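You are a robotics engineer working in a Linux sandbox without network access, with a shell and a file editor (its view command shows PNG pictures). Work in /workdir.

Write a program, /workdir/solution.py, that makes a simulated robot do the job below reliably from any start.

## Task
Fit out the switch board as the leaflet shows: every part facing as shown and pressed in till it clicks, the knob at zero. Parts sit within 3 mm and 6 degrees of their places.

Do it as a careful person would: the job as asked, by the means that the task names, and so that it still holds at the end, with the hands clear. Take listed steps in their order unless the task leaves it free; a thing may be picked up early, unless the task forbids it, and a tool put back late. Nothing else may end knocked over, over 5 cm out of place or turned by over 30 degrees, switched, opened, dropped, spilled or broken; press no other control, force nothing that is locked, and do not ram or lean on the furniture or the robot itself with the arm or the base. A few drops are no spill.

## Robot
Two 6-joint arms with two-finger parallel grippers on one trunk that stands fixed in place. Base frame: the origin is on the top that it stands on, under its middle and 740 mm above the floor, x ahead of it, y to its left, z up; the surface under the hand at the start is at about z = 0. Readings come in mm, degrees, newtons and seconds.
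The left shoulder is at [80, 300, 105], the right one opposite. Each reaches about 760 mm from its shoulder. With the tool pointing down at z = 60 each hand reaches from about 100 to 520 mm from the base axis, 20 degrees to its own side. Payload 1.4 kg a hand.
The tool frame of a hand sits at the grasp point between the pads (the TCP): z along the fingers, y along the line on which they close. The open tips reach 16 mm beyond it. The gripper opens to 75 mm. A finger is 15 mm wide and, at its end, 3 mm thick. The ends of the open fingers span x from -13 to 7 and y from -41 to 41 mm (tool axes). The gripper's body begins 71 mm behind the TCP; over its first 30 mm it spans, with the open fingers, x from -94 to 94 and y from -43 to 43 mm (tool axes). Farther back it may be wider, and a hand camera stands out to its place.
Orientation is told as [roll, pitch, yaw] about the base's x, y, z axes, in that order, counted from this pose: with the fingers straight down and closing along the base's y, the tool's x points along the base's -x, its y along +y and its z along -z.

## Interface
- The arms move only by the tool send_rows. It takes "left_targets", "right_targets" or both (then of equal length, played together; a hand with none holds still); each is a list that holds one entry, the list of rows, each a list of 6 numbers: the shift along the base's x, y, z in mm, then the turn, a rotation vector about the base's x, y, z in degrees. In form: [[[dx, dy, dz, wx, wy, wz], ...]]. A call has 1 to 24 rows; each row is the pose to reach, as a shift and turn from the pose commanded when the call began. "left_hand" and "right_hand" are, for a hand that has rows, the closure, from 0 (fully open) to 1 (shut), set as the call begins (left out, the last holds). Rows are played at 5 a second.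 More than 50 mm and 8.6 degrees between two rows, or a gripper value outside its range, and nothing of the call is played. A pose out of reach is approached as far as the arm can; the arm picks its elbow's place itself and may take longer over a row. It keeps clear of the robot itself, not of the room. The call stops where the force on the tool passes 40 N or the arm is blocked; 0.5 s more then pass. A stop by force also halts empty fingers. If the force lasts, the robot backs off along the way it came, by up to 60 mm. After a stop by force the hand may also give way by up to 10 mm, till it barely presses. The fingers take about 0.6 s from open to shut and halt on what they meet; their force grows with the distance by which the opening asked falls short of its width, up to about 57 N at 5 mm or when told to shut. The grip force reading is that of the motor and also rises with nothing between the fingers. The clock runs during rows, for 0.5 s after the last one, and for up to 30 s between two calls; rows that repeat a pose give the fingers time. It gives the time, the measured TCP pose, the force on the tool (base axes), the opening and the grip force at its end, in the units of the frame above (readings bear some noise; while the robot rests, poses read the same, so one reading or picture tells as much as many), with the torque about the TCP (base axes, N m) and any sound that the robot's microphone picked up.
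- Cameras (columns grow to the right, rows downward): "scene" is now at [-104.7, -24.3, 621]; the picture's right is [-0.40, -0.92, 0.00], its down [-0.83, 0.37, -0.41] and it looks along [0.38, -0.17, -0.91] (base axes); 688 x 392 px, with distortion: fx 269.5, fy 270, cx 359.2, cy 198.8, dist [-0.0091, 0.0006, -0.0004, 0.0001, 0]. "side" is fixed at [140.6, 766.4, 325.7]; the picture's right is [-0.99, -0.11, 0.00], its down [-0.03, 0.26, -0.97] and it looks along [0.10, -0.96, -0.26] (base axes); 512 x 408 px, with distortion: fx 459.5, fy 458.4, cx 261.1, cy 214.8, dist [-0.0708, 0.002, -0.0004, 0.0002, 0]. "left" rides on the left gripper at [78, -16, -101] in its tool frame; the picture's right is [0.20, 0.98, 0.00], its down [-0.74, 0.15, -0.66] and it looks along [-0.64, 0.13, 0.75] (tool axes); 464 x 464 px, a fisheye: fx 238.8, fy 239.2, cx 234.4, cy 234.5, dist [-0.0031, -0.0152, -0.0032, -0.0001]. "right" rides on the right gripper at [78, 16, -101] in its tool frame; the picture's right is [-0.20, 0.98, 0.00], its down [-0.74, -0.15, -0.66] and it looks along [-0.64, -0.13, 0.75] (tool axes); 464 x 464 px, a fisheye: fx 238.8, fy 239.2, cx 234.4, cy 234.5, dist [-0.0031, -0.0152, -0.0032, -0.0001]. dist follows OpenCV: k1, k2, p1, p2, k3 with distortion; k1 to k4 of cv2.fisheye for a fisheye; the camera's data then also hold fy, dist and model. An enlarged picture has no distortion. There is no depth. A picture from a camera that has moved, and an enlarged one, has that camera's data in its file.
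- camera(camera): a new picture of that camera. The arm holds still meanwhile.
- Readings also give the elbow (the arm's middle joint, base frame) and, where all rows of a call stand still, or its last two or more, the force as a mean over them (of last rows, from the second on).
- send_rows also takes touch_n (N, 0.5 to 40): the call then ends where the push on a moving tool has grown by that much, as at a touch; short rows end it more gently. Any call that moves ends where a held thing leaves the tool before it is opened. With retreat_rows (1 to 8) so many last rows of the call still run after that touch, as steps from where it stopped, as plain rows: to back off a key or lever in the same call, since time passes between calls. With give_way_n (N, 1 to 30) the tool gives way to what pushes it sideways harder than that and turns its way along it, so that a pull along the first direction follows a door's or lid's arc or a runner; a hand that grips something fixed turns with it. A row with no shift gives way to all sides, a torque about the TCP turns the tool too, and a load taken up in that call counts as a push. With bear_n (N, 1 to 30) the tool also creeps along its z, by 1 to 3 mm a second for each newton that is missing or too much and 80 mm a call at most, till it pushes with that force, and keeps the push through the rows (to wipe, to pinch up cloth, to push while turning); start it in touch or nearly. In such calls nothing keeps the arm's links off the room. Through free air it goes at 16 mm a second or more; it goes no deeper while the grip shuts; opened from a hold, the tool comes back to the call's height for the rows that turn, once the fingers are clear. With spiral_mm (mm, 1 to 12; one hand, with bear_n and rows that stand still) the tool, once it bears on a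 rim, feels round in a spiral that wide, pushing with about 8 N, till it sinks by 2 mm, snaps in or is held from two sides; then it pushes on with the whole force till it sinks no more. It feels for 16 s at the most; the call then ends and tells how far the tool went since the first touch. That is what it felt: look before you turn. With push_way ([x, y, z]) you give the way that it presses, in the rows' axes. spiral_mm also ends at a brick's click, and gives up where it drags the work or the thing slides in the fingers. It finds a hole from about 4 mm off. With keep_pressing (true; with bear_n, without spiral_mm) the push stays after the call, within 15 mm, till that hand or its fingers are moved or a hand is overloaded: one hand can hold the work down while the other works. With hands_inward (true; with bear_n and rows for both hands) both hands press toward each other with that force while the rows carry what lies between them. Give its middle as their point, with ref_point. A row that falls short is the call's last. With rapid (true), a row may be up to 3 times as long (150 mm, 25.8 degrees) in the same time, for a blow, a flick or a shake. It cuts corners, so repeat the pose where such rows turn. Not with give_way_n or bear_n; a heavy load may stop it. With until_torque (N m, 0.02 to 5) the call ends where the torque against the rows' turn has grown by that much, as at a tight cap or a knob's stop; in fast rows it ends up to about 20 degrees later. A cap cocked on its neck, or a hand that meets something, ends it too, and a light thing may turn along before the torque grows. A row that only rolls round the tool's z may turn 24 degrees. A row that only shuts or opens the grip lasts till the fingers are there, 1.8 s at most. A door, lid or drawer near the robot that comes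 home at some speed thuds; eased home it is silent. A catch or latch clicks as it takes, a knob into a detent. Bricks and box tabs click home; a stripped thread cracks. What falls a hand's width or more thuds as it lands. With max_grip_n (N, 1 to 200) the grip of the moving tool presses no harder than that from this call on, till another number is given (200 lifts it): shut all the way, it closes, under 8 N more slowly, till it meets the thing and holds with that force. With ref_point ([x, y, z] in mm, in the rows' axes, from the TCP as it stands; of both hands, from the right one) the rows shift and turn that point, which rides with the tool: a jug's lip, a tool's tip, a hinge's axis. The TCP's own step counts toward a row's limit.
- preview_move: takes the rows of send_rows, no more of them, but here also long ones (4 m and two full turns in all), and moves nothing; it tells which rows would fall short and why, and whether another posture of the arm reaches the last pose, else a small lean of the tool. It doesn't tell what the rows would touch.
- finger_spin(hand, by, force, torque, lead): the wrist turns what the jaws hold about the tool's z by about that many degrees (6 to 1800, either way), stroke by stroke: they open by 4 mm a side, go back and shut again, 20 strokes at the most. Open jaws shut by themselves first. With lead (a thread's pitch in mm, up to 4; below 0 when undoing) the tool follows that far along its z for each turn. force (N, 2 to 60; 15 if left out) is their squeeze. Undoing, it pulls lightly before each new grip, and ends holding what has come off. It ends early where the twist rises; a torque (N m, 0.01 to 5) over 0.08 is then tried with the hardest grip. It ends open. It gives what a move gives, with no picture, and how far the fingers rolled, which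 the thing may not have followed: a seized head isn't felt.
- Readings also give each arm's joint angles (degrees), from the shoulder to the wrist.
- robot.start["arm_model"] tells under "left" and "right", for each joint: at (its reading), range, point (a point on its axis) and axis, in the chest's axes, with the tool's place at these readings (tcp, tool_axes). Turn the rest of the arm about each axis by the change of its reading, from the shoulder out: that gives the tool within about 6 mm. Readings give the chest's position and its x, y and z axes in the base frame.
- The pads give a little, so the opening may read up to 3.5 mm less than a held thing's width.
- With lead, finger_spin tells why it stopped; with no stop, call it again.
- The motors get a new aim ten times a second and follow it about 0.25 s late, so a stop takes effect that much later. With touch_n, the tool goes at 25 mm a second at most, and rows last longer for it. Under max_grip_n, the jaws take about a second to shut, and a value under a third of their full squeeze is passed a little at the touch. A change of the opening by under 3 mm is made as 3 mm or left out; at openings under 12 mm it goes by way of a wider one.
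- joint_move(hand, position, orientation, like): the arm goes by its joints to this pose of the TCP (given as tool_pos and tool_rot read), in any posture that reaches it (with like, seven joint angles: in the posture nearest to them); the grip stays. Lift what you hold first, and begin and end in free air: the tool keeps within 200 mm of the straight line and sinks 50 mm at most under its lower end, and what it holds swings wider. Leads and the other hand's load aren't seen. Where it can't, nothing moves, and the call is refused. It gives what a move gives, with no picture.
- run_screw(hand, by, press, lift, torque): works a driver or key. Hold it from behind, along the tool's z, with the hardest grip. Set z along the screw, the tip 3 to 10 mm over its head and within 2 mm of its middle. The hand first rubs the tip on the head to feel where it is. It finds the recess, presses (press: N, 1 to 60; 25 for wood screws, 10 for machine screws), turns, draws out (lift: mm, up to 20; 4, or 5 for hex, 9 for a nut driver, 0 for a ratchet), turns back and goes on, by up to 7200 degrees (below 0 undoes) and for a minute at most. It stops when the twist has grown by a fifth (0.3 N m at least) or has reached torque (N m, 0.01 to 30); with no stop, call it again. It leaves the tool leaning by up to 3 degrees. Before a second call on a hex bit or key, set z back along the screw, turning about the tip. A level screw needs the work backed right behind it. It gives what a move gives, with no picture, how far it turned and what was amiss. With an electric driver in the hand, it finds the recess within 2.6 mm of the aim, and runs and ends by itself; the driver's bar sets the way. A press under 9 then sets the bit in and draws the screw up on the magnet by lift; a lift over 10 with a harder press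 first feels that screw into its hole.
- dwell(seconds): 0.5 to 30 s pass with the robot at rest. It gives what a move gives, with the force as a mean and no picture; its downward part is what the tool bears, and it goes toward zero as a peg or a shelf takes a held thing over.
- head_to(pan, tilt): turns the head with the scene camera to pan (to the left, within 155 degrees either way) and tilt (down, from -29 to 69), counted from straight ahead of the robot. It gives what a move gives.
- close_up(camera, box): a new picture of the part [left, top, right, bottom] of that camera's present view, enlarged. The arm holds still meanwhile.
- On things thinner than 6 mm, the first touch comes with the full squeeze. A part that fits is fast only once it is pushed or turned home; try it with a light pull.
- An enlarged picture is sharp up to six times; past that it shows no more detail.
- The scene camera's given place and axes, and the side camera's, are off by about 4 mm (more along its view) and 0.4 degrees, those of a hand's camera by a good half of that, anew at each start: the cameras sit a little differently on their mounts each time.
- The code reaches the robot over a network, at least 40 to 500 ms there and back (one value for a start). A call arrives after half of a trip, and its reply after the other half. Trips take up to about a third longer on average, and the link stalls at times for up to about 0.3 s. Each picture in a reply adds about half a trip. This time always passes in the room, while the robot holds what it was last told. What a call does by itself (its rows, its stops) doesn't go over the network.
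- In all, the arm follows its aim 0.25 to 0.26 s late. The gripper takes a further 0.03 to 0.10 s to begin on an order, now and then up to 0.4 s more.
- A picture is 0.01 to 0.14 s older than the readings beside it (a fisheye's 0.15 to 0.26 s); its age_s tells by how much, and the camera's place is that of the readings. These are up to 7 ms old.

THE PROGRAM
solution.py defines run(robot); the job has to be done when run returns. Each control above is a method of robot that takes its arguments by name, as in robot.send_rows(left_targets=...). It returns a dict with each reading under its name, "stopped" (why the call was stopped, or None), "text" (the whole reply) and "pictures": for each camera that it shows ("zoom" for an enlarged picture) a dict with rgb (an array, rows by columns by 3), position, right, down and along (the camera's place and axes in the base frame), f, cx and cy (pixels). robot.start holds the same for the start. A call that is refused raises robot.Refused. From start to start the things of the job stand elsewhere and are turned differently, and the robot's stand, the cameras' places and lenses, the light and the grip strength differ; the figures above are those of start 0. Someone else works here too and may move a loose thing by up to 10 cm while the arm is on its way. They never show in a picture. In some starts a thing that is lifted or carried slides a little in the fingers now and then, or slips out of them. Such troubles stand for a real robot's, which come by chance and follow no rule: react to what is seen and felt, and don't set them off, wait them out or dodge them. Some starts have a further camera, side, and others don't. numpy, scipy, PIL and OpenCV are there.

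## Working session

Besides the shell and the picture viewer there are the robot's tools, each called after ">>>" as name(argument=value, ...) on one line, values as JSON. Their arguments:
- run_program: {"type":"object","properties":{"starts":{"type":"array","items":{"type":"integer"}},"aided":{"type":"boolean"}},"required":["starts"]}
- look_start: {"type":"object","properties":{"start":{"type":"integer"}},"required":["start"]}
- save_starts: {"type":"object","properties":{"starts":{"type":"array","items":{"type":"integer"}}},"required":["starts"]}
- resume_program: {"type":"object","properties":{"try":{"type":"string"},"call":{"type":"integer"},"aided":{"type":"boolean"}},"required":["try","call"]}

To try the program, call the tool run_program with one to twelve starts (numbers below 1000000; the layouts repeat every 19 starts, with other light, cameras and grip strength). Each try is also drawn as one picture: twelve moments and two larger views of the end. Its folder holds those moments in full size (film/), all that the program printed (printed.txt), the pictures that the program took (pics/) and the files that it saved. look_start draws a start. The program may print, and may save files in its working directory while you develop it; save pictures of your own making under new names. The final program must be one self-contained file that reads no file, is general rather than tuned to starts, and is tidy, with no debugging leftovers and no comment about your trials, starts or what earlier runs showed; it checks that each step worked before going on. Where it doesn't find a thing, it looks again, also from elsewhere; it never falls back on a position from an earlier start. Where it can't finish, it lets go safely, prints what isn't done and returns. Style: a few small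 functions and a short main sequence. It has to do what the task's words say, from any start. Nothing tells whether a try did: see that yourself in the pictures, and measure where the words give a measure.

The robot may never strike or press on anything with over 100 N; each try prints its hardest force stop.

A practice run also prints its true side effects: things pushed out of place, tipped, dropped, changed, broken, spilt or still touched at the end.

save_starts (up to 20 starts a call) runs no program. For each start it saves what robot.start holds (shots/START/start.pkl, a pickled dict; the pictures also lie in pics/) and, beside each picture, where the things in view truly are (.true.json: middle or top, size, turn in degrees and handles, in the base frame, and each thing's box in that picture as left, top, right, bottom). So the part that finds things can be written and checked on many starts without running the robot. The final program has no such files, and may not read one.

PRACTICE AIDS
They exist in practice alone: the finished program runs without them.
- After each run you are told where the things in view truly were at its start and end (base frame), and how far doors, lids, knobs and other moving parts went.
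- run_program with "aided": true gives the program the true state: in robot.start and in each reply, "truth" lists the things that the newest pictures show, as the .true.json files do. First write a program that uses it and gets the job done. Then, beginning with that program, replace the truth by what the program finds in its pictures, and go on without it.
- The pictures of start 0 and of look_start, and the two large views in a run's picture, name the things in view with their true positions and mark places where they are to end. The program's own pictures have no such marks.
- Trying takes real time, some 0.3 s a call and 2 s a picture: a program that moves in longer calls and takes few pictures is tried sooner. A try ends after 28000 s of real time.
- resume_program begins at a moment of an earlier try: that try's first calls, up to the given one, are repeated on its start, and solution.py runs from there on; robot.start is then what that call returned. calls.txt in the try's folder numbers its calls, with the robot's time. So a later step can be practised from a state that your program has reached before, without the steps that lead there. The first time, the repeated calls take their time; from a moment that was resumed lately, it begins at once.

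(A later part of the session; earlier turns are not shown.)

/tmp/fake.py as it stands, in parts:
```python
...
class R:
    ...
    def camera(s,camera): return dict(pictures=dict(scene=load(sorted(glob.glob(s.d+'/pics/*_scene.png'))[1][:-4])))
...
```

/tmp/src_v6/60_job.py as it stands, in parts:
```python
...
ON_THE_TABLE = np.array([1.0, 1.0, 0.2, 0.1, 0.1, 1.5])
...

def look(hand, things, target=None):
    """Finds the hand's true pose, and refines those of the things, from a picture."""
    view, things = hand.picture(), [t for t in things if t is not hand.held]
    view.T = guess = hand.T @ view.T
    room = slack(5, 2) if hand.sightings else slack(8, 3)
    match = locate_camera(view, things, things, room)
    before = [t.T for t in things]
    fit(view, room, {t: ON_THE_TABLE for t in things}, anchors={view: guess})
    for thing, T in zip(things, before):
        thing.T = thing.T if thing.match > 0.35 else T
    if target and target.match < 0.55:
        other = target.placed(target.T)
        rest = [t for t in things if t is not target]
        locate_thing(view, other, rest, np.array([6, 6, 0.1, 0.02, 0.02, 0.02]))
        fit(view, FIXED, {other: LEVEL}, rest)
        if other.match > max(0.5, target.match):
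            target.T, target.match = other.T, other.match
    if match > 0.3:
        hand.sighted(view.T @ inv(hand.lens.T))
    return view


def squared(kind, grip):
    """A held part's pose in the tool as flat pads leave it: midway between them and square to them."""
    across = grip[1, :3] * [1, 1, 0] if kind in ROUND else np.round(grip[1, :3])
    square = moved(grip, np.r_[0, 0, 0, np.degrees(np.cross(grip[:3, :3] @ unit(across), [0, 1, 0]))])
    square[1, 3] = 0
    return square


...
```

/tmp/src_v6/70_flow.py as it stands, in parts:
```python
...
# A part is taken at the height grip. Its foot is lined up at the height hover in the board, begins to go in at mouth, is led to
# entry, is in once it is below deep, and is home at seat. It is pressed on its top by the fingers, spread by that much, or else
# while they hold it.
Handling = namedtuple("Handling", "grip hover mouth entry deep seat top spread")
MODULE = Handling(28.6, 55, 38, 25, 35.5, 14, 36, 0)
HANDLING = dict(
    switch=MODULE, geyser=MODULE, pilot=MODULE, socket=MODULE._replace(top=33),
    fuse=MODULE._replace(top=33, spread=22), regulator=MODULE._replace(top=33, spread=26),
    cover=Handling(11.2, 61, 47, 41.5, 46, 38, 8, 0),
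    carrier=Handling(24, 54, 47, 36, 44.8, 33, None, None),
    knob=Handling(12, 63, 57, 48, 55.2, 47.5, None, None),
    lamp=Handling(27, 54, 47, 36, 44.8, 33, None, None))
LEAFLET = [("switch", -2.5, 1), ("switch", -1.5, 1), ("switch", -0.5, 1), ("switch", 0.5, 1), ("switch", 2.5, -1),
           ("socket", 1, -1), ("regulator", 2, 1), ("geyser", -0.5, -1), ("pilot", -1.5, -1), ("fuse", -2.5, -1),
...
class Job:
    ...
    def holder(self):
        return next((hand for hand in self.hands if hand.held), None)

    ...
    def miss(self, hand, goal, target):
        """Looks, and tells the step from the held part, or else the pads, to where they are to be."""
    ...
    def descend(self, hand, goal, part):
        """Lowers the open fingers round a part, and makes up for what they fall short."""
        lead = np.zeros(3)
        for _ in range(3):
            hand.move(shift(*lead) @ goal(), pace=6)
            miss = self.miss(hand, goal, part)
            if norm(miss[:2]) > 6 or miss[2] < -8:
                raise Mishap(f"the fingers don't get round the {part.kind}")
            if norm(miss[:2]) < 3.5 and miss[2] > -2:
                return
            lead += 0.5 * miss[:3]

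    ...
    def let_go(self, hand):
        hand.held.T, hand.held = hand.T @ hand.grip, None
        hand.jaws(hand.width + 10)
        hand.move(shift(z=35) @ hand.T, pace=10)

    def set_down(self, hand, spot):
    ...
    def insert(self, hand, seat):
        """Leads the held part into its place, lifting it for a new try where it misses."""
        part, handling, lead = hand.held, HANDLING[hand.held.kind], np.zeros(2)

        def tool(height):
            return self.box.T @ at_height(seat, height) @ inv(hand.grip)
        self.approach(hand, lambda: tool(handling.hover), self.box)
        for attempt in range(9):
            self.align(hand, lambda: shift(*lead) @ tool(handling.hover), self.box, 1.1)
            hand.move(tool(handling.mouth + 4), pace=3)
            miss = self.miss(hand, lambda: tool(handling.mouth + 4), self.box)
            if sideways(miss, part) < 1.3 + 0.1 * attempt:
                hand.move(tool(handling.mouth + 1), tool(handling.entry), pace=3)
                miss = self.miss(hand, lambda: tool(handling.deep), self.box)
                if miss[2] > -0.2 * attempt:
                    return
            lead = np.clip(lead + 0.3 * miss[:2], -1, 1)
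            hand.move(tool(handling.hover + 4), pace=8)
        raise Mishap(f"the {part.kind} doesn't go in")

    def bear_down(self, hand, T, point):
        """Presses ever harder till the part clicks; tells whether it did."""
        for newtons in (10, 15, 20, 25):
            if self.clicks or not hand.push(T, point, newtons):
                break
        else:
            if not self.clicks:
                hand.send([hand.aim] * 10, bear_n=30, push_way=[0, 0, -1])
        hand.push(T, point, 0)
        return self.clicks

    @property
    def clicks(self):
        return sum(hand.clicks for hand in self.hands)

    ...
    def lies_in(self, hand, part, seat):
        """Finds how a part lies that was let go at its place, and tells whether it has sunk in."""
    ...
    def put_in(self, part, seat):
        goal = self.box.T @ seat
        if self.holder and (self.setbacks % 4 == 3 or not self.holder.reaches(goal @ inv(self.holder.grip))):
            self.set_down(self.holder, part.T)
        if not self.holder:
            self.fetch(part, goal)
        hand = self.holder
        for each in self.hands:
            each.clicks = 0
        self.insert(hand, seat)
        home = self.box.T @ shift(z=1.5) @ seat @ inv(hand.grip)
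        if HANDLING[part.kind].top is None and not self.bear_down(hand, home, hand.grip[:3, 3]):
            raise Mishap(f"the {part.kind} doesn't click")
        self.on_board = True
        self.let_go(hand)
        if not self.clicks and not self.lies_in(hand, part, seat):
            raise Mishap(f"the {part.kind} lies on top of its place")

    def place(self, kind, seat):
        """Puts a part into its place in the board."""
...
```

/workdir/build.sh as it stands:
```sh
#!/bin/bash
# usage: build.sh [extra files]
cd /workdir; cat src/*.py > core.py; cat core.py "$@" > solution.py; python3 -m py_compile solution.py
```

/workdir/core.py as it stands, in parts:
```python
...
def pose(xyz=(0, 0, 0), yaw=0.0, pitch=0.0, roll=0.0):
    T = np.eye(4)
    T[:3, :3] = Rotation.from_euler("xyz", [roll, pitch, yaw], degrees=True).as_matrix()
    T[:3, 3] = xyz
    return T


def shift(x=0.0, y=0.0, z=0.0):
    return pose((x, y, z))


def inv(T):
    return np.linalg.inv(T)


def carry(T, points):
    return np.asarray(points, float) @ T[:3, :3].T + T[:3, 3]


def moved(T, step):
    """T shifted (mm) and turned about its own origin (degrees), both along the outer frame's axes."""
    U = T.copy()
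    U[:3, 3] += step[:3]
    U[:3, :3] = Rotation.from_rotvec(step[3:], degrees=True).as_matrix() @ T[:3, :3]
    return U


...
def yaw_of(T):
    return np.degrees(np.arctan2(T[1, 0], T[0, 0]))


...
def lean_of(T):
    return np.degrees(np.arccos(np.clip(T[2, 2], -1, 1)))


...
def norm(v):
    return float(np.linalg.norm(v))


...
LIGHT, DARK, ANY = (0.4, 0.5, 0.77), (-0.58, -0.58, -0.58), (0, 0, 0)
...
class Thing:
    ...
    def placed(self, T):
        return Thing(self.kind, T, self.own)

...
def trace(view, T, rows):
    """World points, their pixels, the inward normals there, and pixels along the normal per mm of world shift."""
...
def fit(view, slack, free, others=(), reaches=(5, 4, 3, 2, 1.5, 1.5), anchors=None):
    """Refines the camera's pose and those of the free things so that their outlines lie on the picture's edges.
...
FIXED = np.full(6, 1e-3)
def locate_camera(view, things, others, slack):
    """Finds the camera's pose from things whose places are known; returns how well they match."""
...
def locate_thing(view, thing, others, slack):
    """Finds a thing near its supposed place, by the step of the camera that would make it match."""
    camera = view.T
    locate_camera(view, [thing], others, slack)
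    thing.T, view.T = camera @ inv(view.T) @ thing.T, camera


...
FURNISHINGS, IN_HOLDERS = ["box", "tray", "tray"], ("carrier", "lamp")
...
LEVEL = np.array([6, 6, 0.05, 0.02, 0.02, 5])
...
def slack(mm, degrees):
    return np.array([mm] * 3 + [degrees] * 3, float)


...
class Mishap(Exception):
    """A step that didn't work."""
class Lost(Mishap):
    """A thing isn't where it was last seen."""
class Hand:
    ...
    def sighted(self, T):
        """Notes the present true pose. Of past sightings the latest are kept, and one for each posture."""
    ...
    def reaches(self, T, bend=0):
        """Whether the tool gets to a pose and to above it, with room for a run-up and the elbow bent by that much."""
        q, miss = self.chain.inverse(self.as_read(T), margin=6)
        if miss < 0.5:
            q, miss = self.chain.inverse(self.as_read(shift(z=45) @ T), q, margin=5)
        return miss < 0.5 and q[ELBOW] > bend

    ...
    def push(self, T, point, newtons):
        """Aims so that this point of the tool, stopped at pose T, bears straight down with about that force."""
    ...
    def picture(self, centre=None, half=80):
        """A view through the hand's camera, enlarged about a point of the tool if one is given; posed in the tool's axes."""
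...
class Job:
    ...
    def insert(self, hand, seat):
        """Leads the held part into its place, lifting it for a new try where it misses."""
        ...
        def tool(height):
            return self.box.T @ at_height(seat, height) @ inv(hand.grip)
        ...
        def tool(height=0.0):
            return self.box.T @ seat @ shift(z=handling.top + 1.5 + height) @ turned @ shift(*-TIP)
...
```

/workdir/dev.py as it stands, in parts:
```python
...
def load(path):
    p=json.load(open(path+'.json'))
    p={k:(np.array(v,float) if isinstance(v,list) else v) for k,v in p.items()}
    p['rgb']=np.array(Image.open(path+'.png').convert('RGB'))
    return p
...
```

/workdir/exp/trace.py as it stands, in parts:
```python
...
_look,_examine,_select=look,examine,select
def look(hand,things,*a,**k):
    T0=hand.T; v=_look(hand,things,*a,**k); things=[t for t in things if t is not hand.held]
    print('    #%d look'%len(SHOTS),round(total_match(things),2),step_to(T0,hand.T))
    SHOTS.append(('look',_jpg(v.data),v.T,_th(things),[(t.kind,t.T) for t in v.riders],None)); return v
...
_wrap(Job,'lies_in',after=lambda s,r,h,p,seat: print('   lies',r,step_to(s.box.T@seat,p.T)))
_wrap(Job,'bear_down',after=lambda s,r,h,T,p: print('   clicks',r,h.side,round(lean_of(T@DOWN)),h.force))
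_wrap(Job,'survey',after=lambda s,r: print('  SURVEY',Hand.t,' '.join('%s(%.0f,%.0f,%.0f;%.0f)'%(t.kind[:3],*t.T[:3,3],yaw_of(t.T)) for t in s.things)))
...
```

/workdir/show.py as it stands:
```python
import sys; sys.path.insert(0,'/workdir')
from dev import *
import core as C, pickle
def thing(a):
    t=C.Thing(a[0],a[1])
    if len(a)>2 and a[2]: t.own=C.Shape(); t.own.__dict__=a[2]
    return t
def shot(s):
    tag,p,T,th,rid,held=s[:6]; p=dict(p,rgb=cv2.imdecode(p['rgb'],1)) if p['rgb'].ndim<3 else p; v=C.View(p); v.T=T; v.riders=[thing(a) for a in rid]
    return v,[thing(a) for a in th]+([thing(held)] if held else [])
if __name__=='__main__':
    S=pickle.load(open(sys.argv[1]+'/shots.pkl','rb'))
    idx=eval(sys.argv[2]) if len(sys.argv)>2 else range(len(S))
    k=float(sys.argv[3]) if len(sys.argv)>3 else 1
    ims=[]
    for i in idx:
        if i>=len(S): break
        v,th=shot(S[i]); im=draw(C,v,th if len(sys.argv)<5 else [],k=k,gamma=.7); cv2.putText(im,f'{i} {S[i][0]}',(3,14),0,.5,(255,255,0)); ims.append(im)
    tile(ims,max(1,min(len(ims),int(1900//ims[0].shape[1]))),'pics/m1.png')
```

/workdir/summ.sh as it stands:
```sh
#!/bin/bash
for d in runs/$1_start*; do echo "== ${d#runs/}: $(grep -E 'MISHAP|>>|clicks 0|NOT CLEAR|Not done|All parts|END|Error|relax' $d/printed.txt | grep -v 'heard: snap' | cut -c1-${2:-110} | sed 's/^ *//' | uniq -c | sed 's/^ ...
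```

```bash
cd /workdir && python3 - <<'E'
import re
p='src/60_job.py'; s=open(p).read()
old=s[s.index("def look("):s.index("def squared(")]
new='''def look(hand, things, target=None):
    """Finds the hand's true pose, and refines those of the things that show well, from a picture."""
    view, things = hand.picture(), [t for t in things if t is not hand.held]
    view.T = guess = hand.T @ view.T
    room = slack(5, 2) if hand.sightings else slack(8, 3)
    match = locate_camera(view, things, things, room)
    before = [t.T for t in things]
    level = {t: pose((*t.T[:2, 3], 0), yaw_of(t.T)) for t in things if t.kind == "box"}
    fit(view, room, {t: ON_THE_TABLE for t in things}, anchors={view: guess, **level})
    for thing, T in zip(things, before):
        thing.T = thing.T if thing.match > (0.35 if thing is target else 0.55) else T
    if target and target.match < 0.55:
        other = target.placed(target.T)
        rest = [t for t in things if t is not target]
        locate_thing(view, other, rest, np.array([6, 6, 0.1, 0.02, 0.02, 0.02]))
        fit(view, FIXED, {other: LEVEL}, rest)
        if other.match > max(0.5, target.match):
            target.T, target.match = other.T, other.match
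    if match > 0.3:
        hand.sighted(view.T @ inv(hand.lens.T))
    return view


'''
open(p,'w').write(s.replace(old,new))
E
./build.sh exp/trace.py
cat > /tmp/replay.py <<'E'
import sys,re; sys.path.insert(0,'/workdir')
from show import *
import numpy as np
np.set_printoptions(precision=1,suppress=True,linewidth=190)
def replay(d,a,b,verbose=True):
    S=pickle.load(open(d+'/shots.pkl','rb')); L=open(d+'/printed.txt').read().split('\n')
    info={}; last=None
    for l in L:
        m=re.match(r'\s+#(\d+) look \S+ \[(.*)\]',l)
        if m: last=int(m[1]); info[last]=[np.array(m[2].split(),float),None,'']
        m=re.match(r"\s+(approach|align|insert|descend) .*\('(\w+)'",l)
        if m: info[last][1]=m[2]; info[last][2]=m[1]
    class H: pass
    things=None
    for i in range(a,b):
        if S[i][0]!='look': continue
        v,th=shot(S[i])
        if things is not None:
            for t in th:
                o=min([u for u in things if u.kind==t.kind] or [t],key=lambda u:C.norm(u.T[:3,3]-t.T[:3,3]))
                t.old=t.T
                if C.norm(o.T[:3,3]-t.T[:3,3])<10: t.T=o.T
        else:
            for t in th: t.old=t.T
        things=th
        h=H(); h.held=None; h.sightings=[1]; h.lens=H(); h.lens.T=C.inv(v.riders[2].T); tool=v.T@v.riders[2].T; V0=v.T
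        h.T=C.moved(tool,-info[i][0]); v.T=h.lens.T; h.picture=lambda: v; h.sighted=lambda T: None
        cands=[t for t in th if t.kind==info[i][1]]
        target=min(cands,key=lambda t:C.norm(t.T[:2,3]-tool[:2,3])) if cands else None
        C.look(h,things,target)
        box=[t for t in th if t.kind=='box'][0]
        p=np.array([0,-30,135.]); ref=target or box
        e=C.carry(C.inv(ref.T)@v.T,p)-C.carry(C.inv(ref.old)@V0,p)
        if verbose: print(i,info[i][2],info[i][1],round(ref.match,2),'box',round(box.match,2),box.T[:3,3],round(C.lean_of(box.T),2),'change',e,flush=True)
        yield i,info[i],e,ref.match
if __name__=='__main__': list(replay(sys.argv[1],int(sys.argv[2]),int(sys.argv[3])))
E
python3 /tmp/replay.py runs/025_start256 190 232
```

```text
190 insert box 0.73 box 0.73 [342.9  30.6   0. ] 0.02 change [-0. -0. -0.]
192  None 0.66 box 0.66 [342.4  31.3  -0. ] 0.01 change [ 0.1  0.1 -0.3]
193 align box 0.7 box 0.7 [342.3  31.2   0. ] 0.0 change [ 0.  0. -0.]
194 approach cover 0.81 box 0.65 [343.2  30.3  -0.1] 0.05 change [ 0. -0.  0.]
195 align cover 0.88 box 0.0 [343.2  30.3  -0.1] 0.05 change [-0. -0. -0.]
196 descend cover 0.89 box 0.0 [343.2  30.3  -0.1] 0.05 change [0. 0. 0.]
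198 approach box 0.8 box 0.8 [343.3  30.7   0. ] 0.01 change [ 0.  0. -0.]
200 align box 0.83 box 0.83 [343.2  30.7  -0. ] 0.0 change [ 0. -0.  0.]
202 align box 0.83 box 0.83 [343.2  30.7  -0. ] 0.0 change [ 0. -0.  0.]
204 insert box 0.83 box 0.83 [342.9  30.9  -0. ] 0.0 change [ 0. -0. -0.]
206 insert box 0.79 box 0.79 [342.8  30.9  -0. ] 0.01 change [-0. -0. -0.]
208  None 0.52 box 0.52 [342.8  30.9  -0. ] 0.01 change [ 0. -0. -0.]
209 align box 0.69 box 0.69 [343.   29.9   0. ] 0.04 change [-0.  0. -0.]
210 approach carrier 0.82 box 0.5 [343.   29.9   0. ] 0.04 change [-0.  -0.   0.3]
211 align carrier 0.71 box 0.45 [343.   29.9   0. ] 0.04 change [-0.1 -0.2  0.2]
212 align carrier 0.7 box 0.45 [343.   29.9   0. ] 0.04 change [-0.  -0.1  0.1]
213 descend carrier 0.69 box 0.4 [343.   29.9   0. ] 0.04 change [-0.   0.1 -0.1]
215 approach box 0.64 box 0.64 [343.   29.6  -0.1] 0.21 change [ 1.2  3.8 -3.1]
217 align box 0.66 box 0.66 [343.3  29.5  -0.1] 0.26 change [ 2.4  4.2 -4.4]
219 align box 0.65 box 0.65 [343.1  29.3   0. ] 0.21 change [ 2.4  4.7 -4.8]
221 insert box 0.65 box 0.65 [343.3  29.1  -0. ] 0.19 change [ 2.5  4.5 -4.9]
223 insert box 0.65 box 0.65 [343.2  28.9  -0. ] 0.2 change [ 2.7  4.5 -5.1]
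225 align box 0.65 box 0.65 [343.   28.9  -0. ] 0.18 change [ 2.7  4.5 -5.2]
227 align box 0.65 box 0.65 [342.9  28.5   0. ] 0.16 change [ 2.6  4.4 -5. ]
229 align box 0.64 box 0.64 [343.1  28.5  -0. ] 0.16 change [ 2.7  4.6 -5.2]
231 insert box 0.65 box 0.65 [343.   28.2  -0. ] 0.15 change [ 2.7  4.4 -5. ]
```

```bash
cd /workdir && cat > /tmp/replay_all.py <<'E'
import sys; sys.path.insert(0,'/tmp')
from replay import *
for d in sys.argv[1:]:
    n=len(pickle.load(open(d+'/shots.pkl','rb')))
    R=[r for r in replay(d,2,n,False) if r[1][1]]
    e=np.array([C.norm(r[2]) for r in R])
    print(d[5:],len(R),'median %.2f'%np.median(e),[(r[0],r[1][1],r[1][2],r[2].round(1).tolist(),round(r[3],2)) for r in R if C.norm(r[2])>1.0][:6],flush=True)
E
cp core.py /tmp/core_look.py
(python3 /tmp/replay_all.py runs/025_start{257,268,287,261} > /tmp/a.txt 2>&1 &  python3 /tmp/replay_all.py runs/024_start{238,246,229,249} > /tmp/b.txt 2>&1; wait); cat /tmp/a.txt /tmp/b.txt
python3 - <<'E'
import re,glob,numpy as np,collections
D=collections.defaultdict(list)
for d in sorted(glob.glob('/workdir/runs/02[45]_start*')):
    part=None;last=None
    for l in open(d+'/printed.txt'):
        if l.startswith('PART'): part=l.split()[1]
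        m=re.match(r'\s+descend \[(.*?)\]',l)
        if m: last=np.array(m[1].split(),float); 
        if l.startswith('   width') and last is not None: D[part].append(last[:3]); last=None
for k,v in D.items():
    v=np.array(v); print(k,len(v),'z pct',np.percentile(v[:,2],[0,5,50,95,100]).round(1),'xy',np.percentile(np.hypot(v[:,0],v[:,1]),[50,95,100]).round(1))
E
```

```text
Still running in the background as job /tmp/bash_jobs.1000/889fa1490379 (pid 12276).
```

```bash
cat /tmp/bash_jobs.1000/889fa1490379/stdout | cut -c1-400; cat /tmp/bash_jobs.1000/889fa1490379/stderr | tail; cd /workdir; cat /tmp/moves.py | head -30
```

```text
025_start257 197 median 0.06 [(185, 'geyser', 'approach', [-1.6, 0.7, -1.7], 0.6), (360, 'lamp', 'approach', [-1.6, 0.7, -1.4], 0.67)]
025_start268 165 median 0.02 [(265, 'knob', 'approach', [1.4, 0.5, -2.1], 0.85), (266, 'knob', 'align', [1.7, 0.7, -2.0], 0.85), (267, 'knob', 'align', [1.7, 0.6, -2.2], 0.85), (268, 'knob', 'descend', [2.4, 1.3, -2.3], 0.88), (282, 'lamp', 'approach', [-2.0, 0.8, -2.6], 0.61), (283, 'lamp', 'align', [-0.8, 0.4, -1.0], 0.72)]
025_start287 168 median 0.03 []
025_start261 144 median 0.04 []
024_start238 142 median 0.05 [(238, 'knob', 'approach', [-3.1, 8.0, -12.0], 0.85), (239, 'knob', 'align', [1.2, 9.8, -7.7], 0.89), (240, 'knob', 'align', [-4.0, 3.3, -0.2], 0.54), (241, 'knob', 'descend', [-1.0, 0.7, -0.0], 0.53)]
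024_start246 151 median 0.02 [(235, 'carrier', 'approach', [0.1, 0.9, -0.3], 0.81), (267, 'lamp', 'approach', [-1.1, -0.0, -1.1], 0.64)]
024_start229 164 median 0.06 [(257, 'knob', 'approach', [-0.9, 4.2, -5.3], 0.77), (258, 'knob', 'align', [0.5, 2.0, -2.8], 0.85)]
024_start249 192 median 0.02 []
switch 159 z pct [-1.9 -1.6 -0.2  1.4  2.4] xy [0.9 2.1 2.7]
socket 29 z pct [-1.4 -0.8 -0.   2.   2.5] xy [1.  2.4 2.9]
regulator 30 z pct [-1.9 -1.6  0.1  2.   2.8] xy [0.9 2.4 3.3]
geyser 23 z pct [-1.2 -1.2  0.1  2.7  3. ] xy [1.2 2.2 2.6]
pilot 25 z pct [-1.6 -1.4 -0.1  1.1  1.8] xy [1.  1.8 2.3]
fuse 23 z pct [-1.6 -1.4  0.4  1.9  2. ] xy [0.8 1.5 2.1]
cover 24 z pct [-1.2 -0.7  0.5  2.1  2.5] xy [0.9 1.8 2.2]
carrier 23 z pct [-1.6 -1.2 -0.   1.6  3. ] xy [1.2 2.1 2.8]
knob 23 z pct [-1.7 -1.7 -0.8  2.2  3.4] xy [1.3 2.3 2.8]
lamp 22 z pct [-1.9 -1.8  0.5  1.4  2. ] xy [1.  1.8 2.4]
import glob,re,sys,numpy as np
for d in sorted(sum((glob.glob(f'runs/{r}_start*') for r in sys.argv[1:]),[])):
    S=[[(k,*map(float,v)) for k,*v in re.findall(r'(\w+)\((-?\d+),(-?\d+),(-?\d+);(-?\d+)\)',l)] for l in open(d+'/printed.txt') if 'SURVEY' in l]
    out=[]
    for a,b in zip(S,S[1:]):
        for t in b:
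            same=[u for u in a if u[0]==t[0]]
            if same and min(np.hypot(u[1]-t[1],u[2]-t[2]) for u in same)>12:
                gone=[u for u in same if min(np.hypot(u[1]-w[1],u[2]-w[2]) for w in b if w[0]==t[0])>12]
                u=min(gone or same,key=lambda u:np.hypot(u[1]-t[1],u[2]-t[2]))
                out.append(f'{t[0]} {u[1:3]}->{t[1:]} d={np.hypot(u[1]-t[1],u[2]-t[2]):.0f}')
    if len(S)>1: print(d[5:],len(S),out)
```

```bash
cd /workdir && awk '/PART knob/{f=1} f' runs/024_start238/printed.txt | head -14 | cut -c1-150; cat > /tmp/kn.py <<'E'
import sys; sys.path.insert(0,'/tmp')
from replay import *
d=sys.argv[1]; kind=sys.argv[2]
S=pickle.load(open(d+'/shots.pkl','rb'))
last=None
for i,s in enumerate(S):
    if s[0]!='look': continue
    k=[a for a in s[3] if a[0]==kind]
    if k and (last is None or C.norm(k[0][1][:3,3]-last)>0.7):
        last=k[0][1][:3,3]; print(i,last,round(C.lean_of(k[0][1]),1),[ (a[1][:3,3].round(1).tolist(),round(C.yaw_of(a[1]),1),round(C.lean_of(a[1]),1)) for a in s[3] if a[0]=='tray'])
E
python3 /tmp/kn.py runs/024_start238 knob
```

```text
PART knob 2 1 t 884.0
  pick right 14 -100 [ 405.19 -480.19    4.23] opening 44.85
    #238 look 0.68 [-7.23 -2.79  9.22  0.62  0.39 -2.37]
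   approach [  6.85   7.   -90.78  -0.98  -0.48  -4.78] ('knob', 0.61, 84)
    #239 look 0.75 [-2.13  3.18  1.11  0.11 -0.35 -0.23]
   align [ 4.56 -3.   -1.17 -0.08  0.45  0.84] ('knob', 0.56, 86)
    #240 look 0.75 [ 0.24  0.04 -0.61 -0.26  0.13 -0.63]
   align [-1.01  0.55  0.24  0.22 -0.    1.  ] ('knob', 0.56, 86)
    #241 look 0.73 [ 1.19  0.84 -0.23 -0.55  0.17 -0.72]
   descend [-0.82 -1.32 -1.7   0.25  0.04  5.63] ('knob', 0.53, 86)
   width 25.6
    #242 examine 0.84 [ 7.56  0.57 -8.81  0.23  1.25  1.86] cam [-0.16 -0.06 -0.15] sq [ 0.57 -0.24  0.07]
    #243 look 0.7 [-0.43  2.62 -0.18 -0.64  0.42 -0.25]
    #244 examine 0.89 [-0.02 -0.02  0.03  0.29  0.02  0.56] cam [ 0.18 -0.62 -0.34] sq [ 0.55 -0.11  0.03]
0 [ 404.3 -479.5    4. ] 0.0 [([299.9, 86.3, -0.0], np.float64(90.3), np.float64(0.0)), ([309.9, -492.5, 0.0], np.float64(7.1), np.float64(0.0))]
208 [ 405.4 -480.     4.2] 0.0 [([303.3, 90.8, -2.7], np.float64(90.8), np.float64(0.1)), ([308.0, -486.9, 0.0], np.float64(9.0), np.float64(0.2))]
238 [ 401.9 -479.3    4.2] 0.0 [([303.0, 90.8, -2.9], np.float64(90.2), np.float64(0.2)), ([309.4, -487.2, 0.1], np.float64(4.9), np.float64(0.2))]
239 [ 405.  -479.3    4.2] 0.0 [([303.0, 90.8, -2.9], np.float64(90.2), np.float64(0.2)), ([309.6, -487.2, 0.1], np.float64(5.3), np.float64(0.2))]
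```

```bash
cd /workdir && cat > /tmp/gr.py <<'E'
import re,glob,sys,numpy as np,collections
D=collections.defaultdict(list)
for d in sorted(sum((glob.glob(f'/workdir/runs/{r}_start*') for r in sys.argv[1:]),[])):
    part=None;flag=False;m0=None
    for l in open(d+'/printed.txt'):
        if l.startswith('PART'): part=l.split()[1]
        m=re.match(r"\s+descend .*\('\w+', ([\d.]+)",l)
        if m: m0=m[1]
        if l.startswith('   width'): flag=True
        m=re.match(r'\s+#(\d+) examine \S+ \[(.*?)\]',l)
        if m and flag:
            e=np.array(m[2].split(),float); flag=False; D[part].append(np.linalg.norm(e[:3]))
            if np.linalg.norm(e[:3])>3: print(d[-12:],part,m[1],e,m0)
for k,v in D.items(): print(k,len(v),np.percentile(v,[50,90,100]).round(1))
E
python3 /tmp/gr.py 024 025; awk '/PART knob/{f=1} f' runs/025_start268/printed.txt | head -12 | cut -c1-150
```

```text
024_start228 cover 219 [ 9.3   0.11 -0.5   0.08 -0.06  0.05] 0.67
024_start238 knob 242 [ 7.56  0.57 -8.81  0.23  1.25  1.86] 0.53
024_start245 switch 30 [-1.46  0.22 -3.19  0.26 -0.3   0.09] 0.76
024_start245 switch 109 [-1.41  0.2  -2.96  0.34 -0.22  0.33] 0.73
025_start268 pilot 164 [-1.1   0.39 -3.02 -0.14 -0.29  0.03] 0.66
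025_start268 knob 269 [ 2.73  0.43 -4.21 -0.05  0.73 -0.5 ] 0.67
025_start276 switch 5 [-1.86  0.52 -2.33 -0.64 -0.24 -0.4 ] 0.71
switch 159 [0.7 1.2 3.5]
socket 29 [1.  1.3 1.5]
regulator 30 [0.9 1.6 2.1]
geyser 23 [1.2 1.7 1.8]
pilot 25 [0.8 2.1 3.2]
fuse 23 [1.1 1.6 2.4]
cover 24 [0.6 1.4 9.3]
carrier 23 [1.4 2.2 2.9]
knob 23 [ 1.8  2.6 11.6]
lamp 21 [1.6 2.  2.6]
PART knob 2 1 t 886.7
  pick right 36 -120 [ 646.57 -213.75    4.29] opening 44.85
    #261 look 0.91 [ 2.28 -3.27  0.7  -0.15  0.58 -0.63]
   approach [  5.56   9.33 -82.77   0.03  -1.31   2.05] ('knob', 0.87, 86)
    #262 look 0.54 [-0.12 -0.59  1.27  0.01 -0.13 -0.24]
MISHAP 905.5 the knob isn't where it was
the knob isn't where it was
  SELECT tra:0.84 tra:0.74 box:0.61 kno:0.89 lam:0.53 | missing [] | rest [(0.36, 'knob'), (0.29, 'knob'), (0.26, 'knob')]
    #263 look 0.67 [-2.69  0.32  0.28  0.22 -1.49  1.86]
    #264 look 0.71 [-2.7  -1.65  2.32 -0.01 -1.97 -3.61]
  SURVEY 938.1 box(385,-77,0;-49) tra(577,-284,-0;141) tra(183,110,-0;135) kno(574,-266,4;-3) lam(178,3,6;-46)
  pick right 20 -160 [ 573.84 -265.58    4.06] opening 44.85
```

```bash
cd /workdir && cat > /tmp/r4.py <<'E'
import sys,re,glob,collections; sys.path.insert(0,'/workdir')
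from show import *
import numpy as np
np.set_printoptions(precision=1,suppress=True,linewidth=190)
D=collections.defaultdict(list)
for d in sorted(sum((glob.glob(f'/workdir/runs/{r}_start*') for r in sys.argv[1:]),[])):
    S=pickle.load(open(d+'/shots.pkl','rb')); flag=False
    for l in open(d+'/printed.txt'):
        m=re.match(r'\s+#(\d+) look',l)
        if m: i=int(m[1])
        m=re.match(r"\s+descend .*\('(\w+)'",l)
        if m: kind=m[1]
        if l.startswith('   width'): flag=True
        m=re.match(r'\s+#(\d+) examine \S+ \[(.*?)\]',l)
        if m and flag:
            flag=False; e=np.array(m[2].split(),float)[:3]
            v,th=shot(S[i]); tool=v.T@v.riders[2].T
            t=min([t for t in th if t.kind==kind],key=lambda t:C.norm(t.T[:2,3]-tool[:2,3])); rest=[o for o in th if o is not t]
            C.fit(v,C.FIXED,{t:C.FIXED},rest,reaches=(1.5,)); 
            o=t.placed(t.T); C.fit(v,C.FIXED,{o:np.array([6,6,3,.02,.02,5])},rest)
            c=tool[:3,:3].T@(o.T[:3,3]-t.T[:3,3])
            D[kind].append((*e[[0,2]],*c[[0,2]],o.match-t.match))
            if kind!='cover' and (C.norm(e[[0,2]])>2.8 or C.norm(c)>2.5): print(d[-12:],kind,i,e,c,round(t.match,2),round(o.match,2))
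for k,v in D.items():
    v=np.array(v); print(k,len(v),'mean e',v[:,:2].mean(0),'mean c',v[:,2:4].mean(0),'sd e',v[:,:2].std(0),'sd e-c',(v[:,:2]-v[:,2:4]).std(0),'gain',np.percentile(v[:,4],[50,90,100]).round(2).tolist())
E
python3 /tmp/r4.py 024 025
```

```text
024_start236 carrier 206 [-0.2  0.4 -1.1] [ 1.7 -0.4 -2.1] 0.7 0.75
024_start238 knob 241 [ 7.6  0.6 -8.8] [ 6.9  1.2 -7.9] 0.53 0.81
024_start245 switch 29 [-1.5  0.2 -3.2] [-0.1  0.   0.1] 0.75 0.75
024_start245 switch 108 [-1.4  0.2 -3. ] [-0.1  0.   0.1] 0.72 0.72
025_start254 carrier 215 [-1.   0.3 -2.7] [ 0.2 -0.  -0.2] 0.7 0.7
025_start256 carrier 213 [-1.6  0.3  0. ] [-2.2  0.5  2.5] 0.68 0.74
025_start268 pilot 163 [-1.1  0.4 -3. ] [-0.1 -0.   0.2] 0.66 0.66
025_start268 knob 268 [ 2.7  0.4 -4.2] [ 2.1 -0.  -3.7] 0.65 0.89
025_start276 switch 4 [-1.9  0.5 -2.3] [-0.3 -0.1  0.4] 0.71 0.71
025_start287 carrier 252 [-0.7  0.2 -0.1] [-1.9 -0.4  2.2] 0.66 0.7
switch 159 mean e [-0.2 -0.4] mean c [-0.1  0.1] sd e [0.5 0.5] sd e-c [0.5 0.5] gain [0.0, 0.0, 0.03]
socket 29 mean e [-0.8  0.1] mean c [-0.  0.] sd e [0.3 0.4] sd e-c [0.3 0.4] gain [0.0, 0.0, 0.01]
regulator 30 mean e [-0.1 -0.6] mean c [-0.   0.1] sd e [0.6 0.5] sd e-c [0.6 0.6] gain [0.0, 0.01, 0.01]
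geyser 23 mean e [ 0.2 -1. ] mean c [-0.1  0.1] sd e [0.4 0.4] sd e-c [0.5 0.4] gain [0.0, 0.01, 0.02]
pilot 25 mean e [-0.4 -0.3] mean c [-0.   0.1] sd e [0.6 0.8] sd e-c [0.6 0.9] gain [0.0, 0.0, 0.01]
fuse 23 mean e [-0.1 -0.9] mean c [ 0. -0.] sd e [0.5 0.5] sd e-c [0.6 0.5] gain [0.0, 0.01, 0.02]
cover 24 mean e [ 0.4 -0.3] mean c [-0.  0.] sd e [2.  0.3] sd e-c [2.  0.3] gain [0.0, 0.0, 0.0]
carrier 23 mean e [-0.2 -1.1] mean c [-0.3  0.4] sd e [0.8 0.6] sd e-c [0.8 0.8] gain [0.0, 0.03, 0.06]
knob 23 mean e [ 1.1 -1.8] mean c [ 0.7 -1.1] sd e [1.6 1.7] sd e-c [0.5 0.4] gain [0.01, 0.05, 0.28]
lamp 21 mean e [ 0.8 -1.1] mean c [-0.  0.] sd e [0.5 0.5] sd e-c [0.6 0.5] gain [0.0, 0.0, 0.01]
```

```bash
cd /workdir && python3 - <<'E'
def sub(p,a,b):
    s=open(p).read(); assert s.count(a)==1,(p,a,s.count(a)); open(p,'w').write(s.replace(a,b))
p='src/60_job.py'
s=open(p).read()
old=s[s.index("    if target and target.match < 0.55:"):s.index("    if match > 0.3:")]
sub(p,old,'''    if target:
        relocate(view, target, [t for t in things if t is not target])
''')
sub(p,"def look(hand, things, target=None):",'''def relocate(view, thing, others):
    """Moves a thing to where it matches clearly better, nearer to the camera or farther from it, if there is such a place."""
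    guess = thing.placed(thing.T)
    if thing.match < 0.55:
        locate_thing(view, guess, others, np.array([6, 6, 0.1, 0.02, 0.02, 0.02]))
    fit(view, FIXED, {guess: LEVEL + [0, 0, 3, 0, 0, 0]}, others)
    if guess.match > max(0.5, thing.match + 0.08):
        thing.T, thing.match = guess.T, guess.match


def look(hand, things, target=None):''')
p='src/70_flow.py'
sub(p,'''# entry, is in once it is below deep, and is home at seat. It is pressed on its top by the fingers, spread by that much, or else
# while they hold it.
''','''# entry, is in once it is below deep, and is home at seat. It is pressed on its top by the fingers, spread by that much; plugs are
# first pressed while the fingers hold them.
''')
sub(p,'''    carrier=Handling(24, 54, 47, 36, 44.8, 33, None, None),
    knob=Handling(12, 63, 57, 48, 55.2, 47.5, None, None),
    lamp=Handling(27, 54, 47, 36, 44.8, 33, None, None))
''','''    carrier=Handling(24.5, 54, 47, 36, 44.8, 33, 30, 0),
    knob=Handling(12, 63, 57, 48, 55.2, 47.5, 17, 0),
    lamp=Handling(27, 54, 47, 36, 44.8, 33, 50, 12))
PLUGS = ("carrier", "knob", "lamp")
''')
sub(p,'''"""Lowers the open fingers round a part, and makes up for what they fall short."""
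        lead = np.zeros(3)
        for _ in range(3):''','''"""Lowers the open fingers round a part, and makes up for what they are off."""
        lead = np.zeros(3)
        for _ in range(4):''')
sub(p,"if norm(miss[:2]) < 3.5 and miss[2] > -2:","if norm(miss[:2]) < 3.5 and abs(miss[2]) < 2:")
sub(p,'''raise Mishap(f"the {part.kind} doesn't go in")''','''raise Lost(f"the {part.kind} doesn't go in")''')
sub(p,'''        """Presses ever harder till the part clicks; tells whether it did."""''','''        """Presses ever harder till the part clicks."""''')
sub(p,'''        hand.push(T, point, 0)
        return self.clicks
''','''        hand.push(T, point, 0)
''')
sub(p,'''        if self.holder and (self.setbacks % 4 == 3 or not self.holder.reaches(goal @ inv(self.holder.grip))):
            self.set_down(self.holder, part.T)
''','''        if self.holder and part.kind not in IN_HOLDERS:
            if self.setbacks % 4 == 3 or not self.holder.reaches(goal @ inv(self.holder.grip)):
                self.set_down(self.holder, part.T)
''')
sub(p,'''        home = self.box.T @ shift(z=1.5) @ seat @ inv(hand.grip)
        if HANDLING[part.kind].top is None and not self.bear_down(hand, home, hand.grip[:3, 3]):
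            raise Mishap(f"the {part.kind} doesn't click")
        self.on_board = True
        self.let_go(hand)
        if not self.clicks and not self.lies_in(hand, part, seat):
''','''        if part.kind in PLUGS:
            self.bear_down(hand, self.box.T @ shift(z=1.5) @ seat @ inv(hand.grip), hand.grip[:3, 3])
        self.on_board = True
        self.let_go(hand)
        if not (self.clicks or part.kind in PLUGS or self.lies_in(hand, part, seat)):
''')
sub('exp/trace.py',"print('   clicks',r,h.side","print('   clicks',s.clicks,h.side")
E
cat > exp/toppress.py <<'E'
_bd=Job.bear_down
def _light(self,hand,T,point):
    if hand.held:
        hand.push(T,point,4); hand.push(T,point,0)
    else: _bd(self,hand,T,point)
Job.bear_down=_light
E
./build.sh exp/trace.py exp/toppress.py; grep -n "PART cover\|PART carrier" runs/025_start{261,257,268}/printed.txt; cat exp/aid.py | head -30; cat exp/knob.py | head -40
```

```text
runs/025_start261/printed.txt:413:PART cover 0 0 t 890.5
runs/025_start261/printed.txt:445:PART carrier -2.5 -1 t 956.8
runs/025_start257/printed.txt:539:PART cover 0 0 t 900.2
runs/025_start257/printed.txt:578:PART carrier -2.5 -1 t 965.7
runs/025_start268/printed.txt:455:PART cover 0 0 t 770.9
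runs/025_start268/printed.txt:504:PART carrier -2.5 -1 t 838.9
def _survey(self):
    self.robot.head_to(pan=0,tilt=55)
    r=self.robot.camera(camera='scene'); self.things=true_things(r); self.box=[t for t in self.things if t.kind=='box'][0]
    self.taken=[(pose(o['centre'],o['yaw']),np.array(o['size'][:2])/2) for o in r['truth'] if 'tray' in o['name'] or 'box' in o['name']]
    self.things+=[Thing('tray',pose(o['centre'][:2]+[0],o['yaw'])) for o in r['truth'] if 'tray' in o['name']]
    print([t.kind for t in self.things],len(self.taken))
    v=View(r['pictures']['scene'])
    for t in [self.box]+[t for t in self.things if t.kind in('cover','geyser')]:
        u,w=v.project(t.T[:3,3]); u=np.clip(u,85,688-85); w=np.clip(w,75,392-75)
        self.robot.close_up(camera='scene',box=[u-80,w-70,u+80,w+70])
def _confirm(self,hand,part):
    print('   match',round(part.match,2),part.seen)
    if part.match<.5:
        now=[t for t in true_things(self.robot.camera(camera='scene'))+true_things(self.robot.camera(camera=hand.side)) if t.kind==part.kind and all(o is part or norm(o.T[:2,3]-t.T[:2,3])>12 for o in self.things if o.kind==part.kind)]
        if now:
            t=min(now,key=lambda t:norm(t.T[:3,3]-part.T[:3,3])); d=step_to(part.T,t.T); print('   truth',d)
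            if norm(d[:2])>6: part.T=t.T; raise Mishap('moved')
Job.survey,Job.confirm=_survey,_confirm

def _record(self,kind):
    h=self.busy; part=min((t for t in self.things if t.kind==kind),key=lambda t:norm(t.T[:3,3]-h.T[:3,3])); print('lost at',part.T[:3,3])
    self.things.remove(part); h.jaws(70); look(h,self.things); h.rise(); look(h,self.things); self.park(h)
    r=self.robot.camera(camera='scene'); print([o for o in r['truth'] if KIND.get(o['name'])==kind])
    u,w=View(r['pictures']['scene']).project(part.T[:3,3]*[1,1,0]); u=np.clip(u,85,688-85); w=np.clip(w,75,392-75)
    self.robot.close_up(camera='scene',box=[u-80,w-70,u+80,w+70])
Job.record=_record

def run(robot):
    job=Job(robot); job.survey()
    pv=robot.preview_move
    def clear(self,poses):
        path, q = [], self.aim
        for T in map(self.as_read, poses):
            was, q = q, self.chain.inverse(at_height(T, CRUISE))[0]
            path += [self.chain.forward(between) for between in np.linspace(was, q, 6)[1:]]
            path += [shift(x, y, 8) @ T for x, y in ((12, 0), (0, 12), (-12, 0), (0, -12))] + [self.chain.forward(q)]
        rows = [step_to(self.chain.forward(self.aim), T).round(2).tolist() for T in path]
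        t=pv(**{self.side + "_targets": [rows]})["text"]
        print('PV',self.side,[ (T[:3,3].round(),round(lean_of(T@DOWN)),round(yaw_of(T)),self.chain.inverse(self.as_read(T))[0].round()) for T in poses],t[:420].replace('\n',' '))
        return "would meet" not in t
    Hand.stays_clear=clear
    seat=shift(-2.5*PITCH,-ROW,33)
    job.over("carrier",seat)
    part=[t for t in job.things if t.kind=="knob"][0]
    job.things=[t for t in job.things if t.kind in ("box","tray","knob","lamp")]
    def pick(s,p,h,hold): print('PICK',h.side); raise Mishap('stop')
    Job.pick=pick
    try: job.fetch(part,job.box.T@shift(2*PITCH,ROW,47.5))
    except Mishap as e: print(e)
    print(' '*3300+'.')
```

```bash
cd /workdir && cat > solution.py <<'E'
def run(robot):
    for k in range(6):
        r = robot.send_rows(right_targets=[[[0, 0, -5, 0, 0, 0], [0, 0, -10, 0, 0, 0], [0, 0, -10, 0, 0, 0]]])
        seen = robot.camera(camera="right")["truth"]
        print(r["t"], r["right_tool_pos"], [(t["centre"], t["tilt"]) for t in seen if t["name"] == "switch module" and t["centre"][0] < 220])
E
```

```text
(no output)
```

>>> resume_program(try="025_start276", call=252, aided=true)

```text
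start 276: the program ran to its end; ended at 409 s after 12 calls; force stops 0; side effects: none; picture: runs/028_start276/film.png
truly, at the start (base frame, mm): surface box middle [319.0, -191.0, 19.0], turned -92.0 degrees; switch module middle [390.0, 183.0, 23.0], turned -90.0 degrees; switch module middle [390.0, 139.0, 23.0], turned -90.0 degrees; switch module middle [390.0, 95.0, 23.0], turned -90.0 degrees; switch module middle [390.0, 51.0, 23.0], turned -90.0 degrees; switch module middle [390.0, 7.0, 23.0], turned -90.0 degrees; fan regulator module middle [310.0, 51.0, 26.0], turned -90.0 degrees; socket module middle [310.0, 175.0, 21.0], turned -90.0 degrees; fuse module middle [230.0, 141.0, 21.0], turned -90.0 degrees; pilot lamp module middle [230.0, 185.0, 22.0], turned -90.0 degrees; geyser switch module middle [310.0, 113.0, 23.0], turned -90.0 degrees; cover plate middle [288.0, -486.0, 28.0], turned -84.0 degrees; regulator knob middle [406.0, -472.0, 13.0], turned -84.0 degrees; fuse carrier middle [230.0, 95.0, 21.0], turned -90.0 degrees; night lamp middle [230.0, 25.0, 32.0], turned -90.0 degrees; switch board leaflet middle [581.0, -178.0, 133.0], turned -88.0 degrees
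truly, at the end (base frame, mm): surface box middle [319.0, -190.0, 19.0], turned -92.0 degrees; switch module middle [127.0, -176.0, 11.0], turned -85.0 degrees; switch module middle [352.0, -203.0, 33.0], turned -92.0 degrees; switch module middle [353.0, -180.0, 33.0], turned -92.0 degrees; switch module middle [354.0, -158.0, 33.0], turned -92.0 degrees; switch module middle [354.0, -135.0, 33.0], turned -92.0 degrees; fan regulator module middle [310.0, 51.0, 26.0], turned -90.0 degrees; socket module middle [310.0, 175.0, 21.0], turned -90.0 degrees; fuse module middle [230.0, 141.0, 21.0], turned -90.0 degrees; pilot lamp module middle [230.0, 185.0, 22.0], turned -90.0 degrees; geyser switch module middle [310.0, 113.0, 23.0], turned -90.0 degrees; cover plate middle [288.0, -486.0, 28.0], turned -84.0 degrees; regulator knob middle [406.0, -472.0, 13.0], turned -84.0 degrees; fuse carrier middle [230.0, 95.0, 21.0], turned -90.0 degrees; night lamp middle [230.0, 25.0, 32.0], turned -90.0 degrees; module tray middle [310.0, 95.0, 11.0], turned -90.0 degrees
402.0 [116.2, -97.2, 105.9] [([127.0, -176.0, 11.0], 86)]
403.3 [116.2, -97.9, 95.4] [([127.0, -176.0, 11.0], 86)]
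404.6 [115.8, -97.5, 87.1] [([127.0, -176.0, 11.0], 86)]
405.9 [116.3, -96.3, 78.6] [([127.0, -176.0, 11.0], 86)]
407.2 [116.3, -96.4, 69.8] [([127.0, -176.0, 11.0], 86)]
408.5 [115.8, -96.3, 59.9] [([127.0, -176.0, 11.0], 86)]
```

```bash
cd /workdir && cat > exp/toppress.py <<'E'
_bd=Job.bear_down
def _light(self,hand,T,point):
    if hand.held and int(round(self.robot.start["left_tool_pos"][2]*10))%2:
        print('   LIGHT'); hand.push(T,point,4); hand.push(T,point,0)
    else: _bd(self,hand,T,point)
Job.bear_down=_light
E
./build.sh exp/trace.py exp/toppress.py && python3 -c "import solution" && rm -rf /tmp/src_v7 && cp -r src /tmp/src_v7
```

```text
(no output)
```

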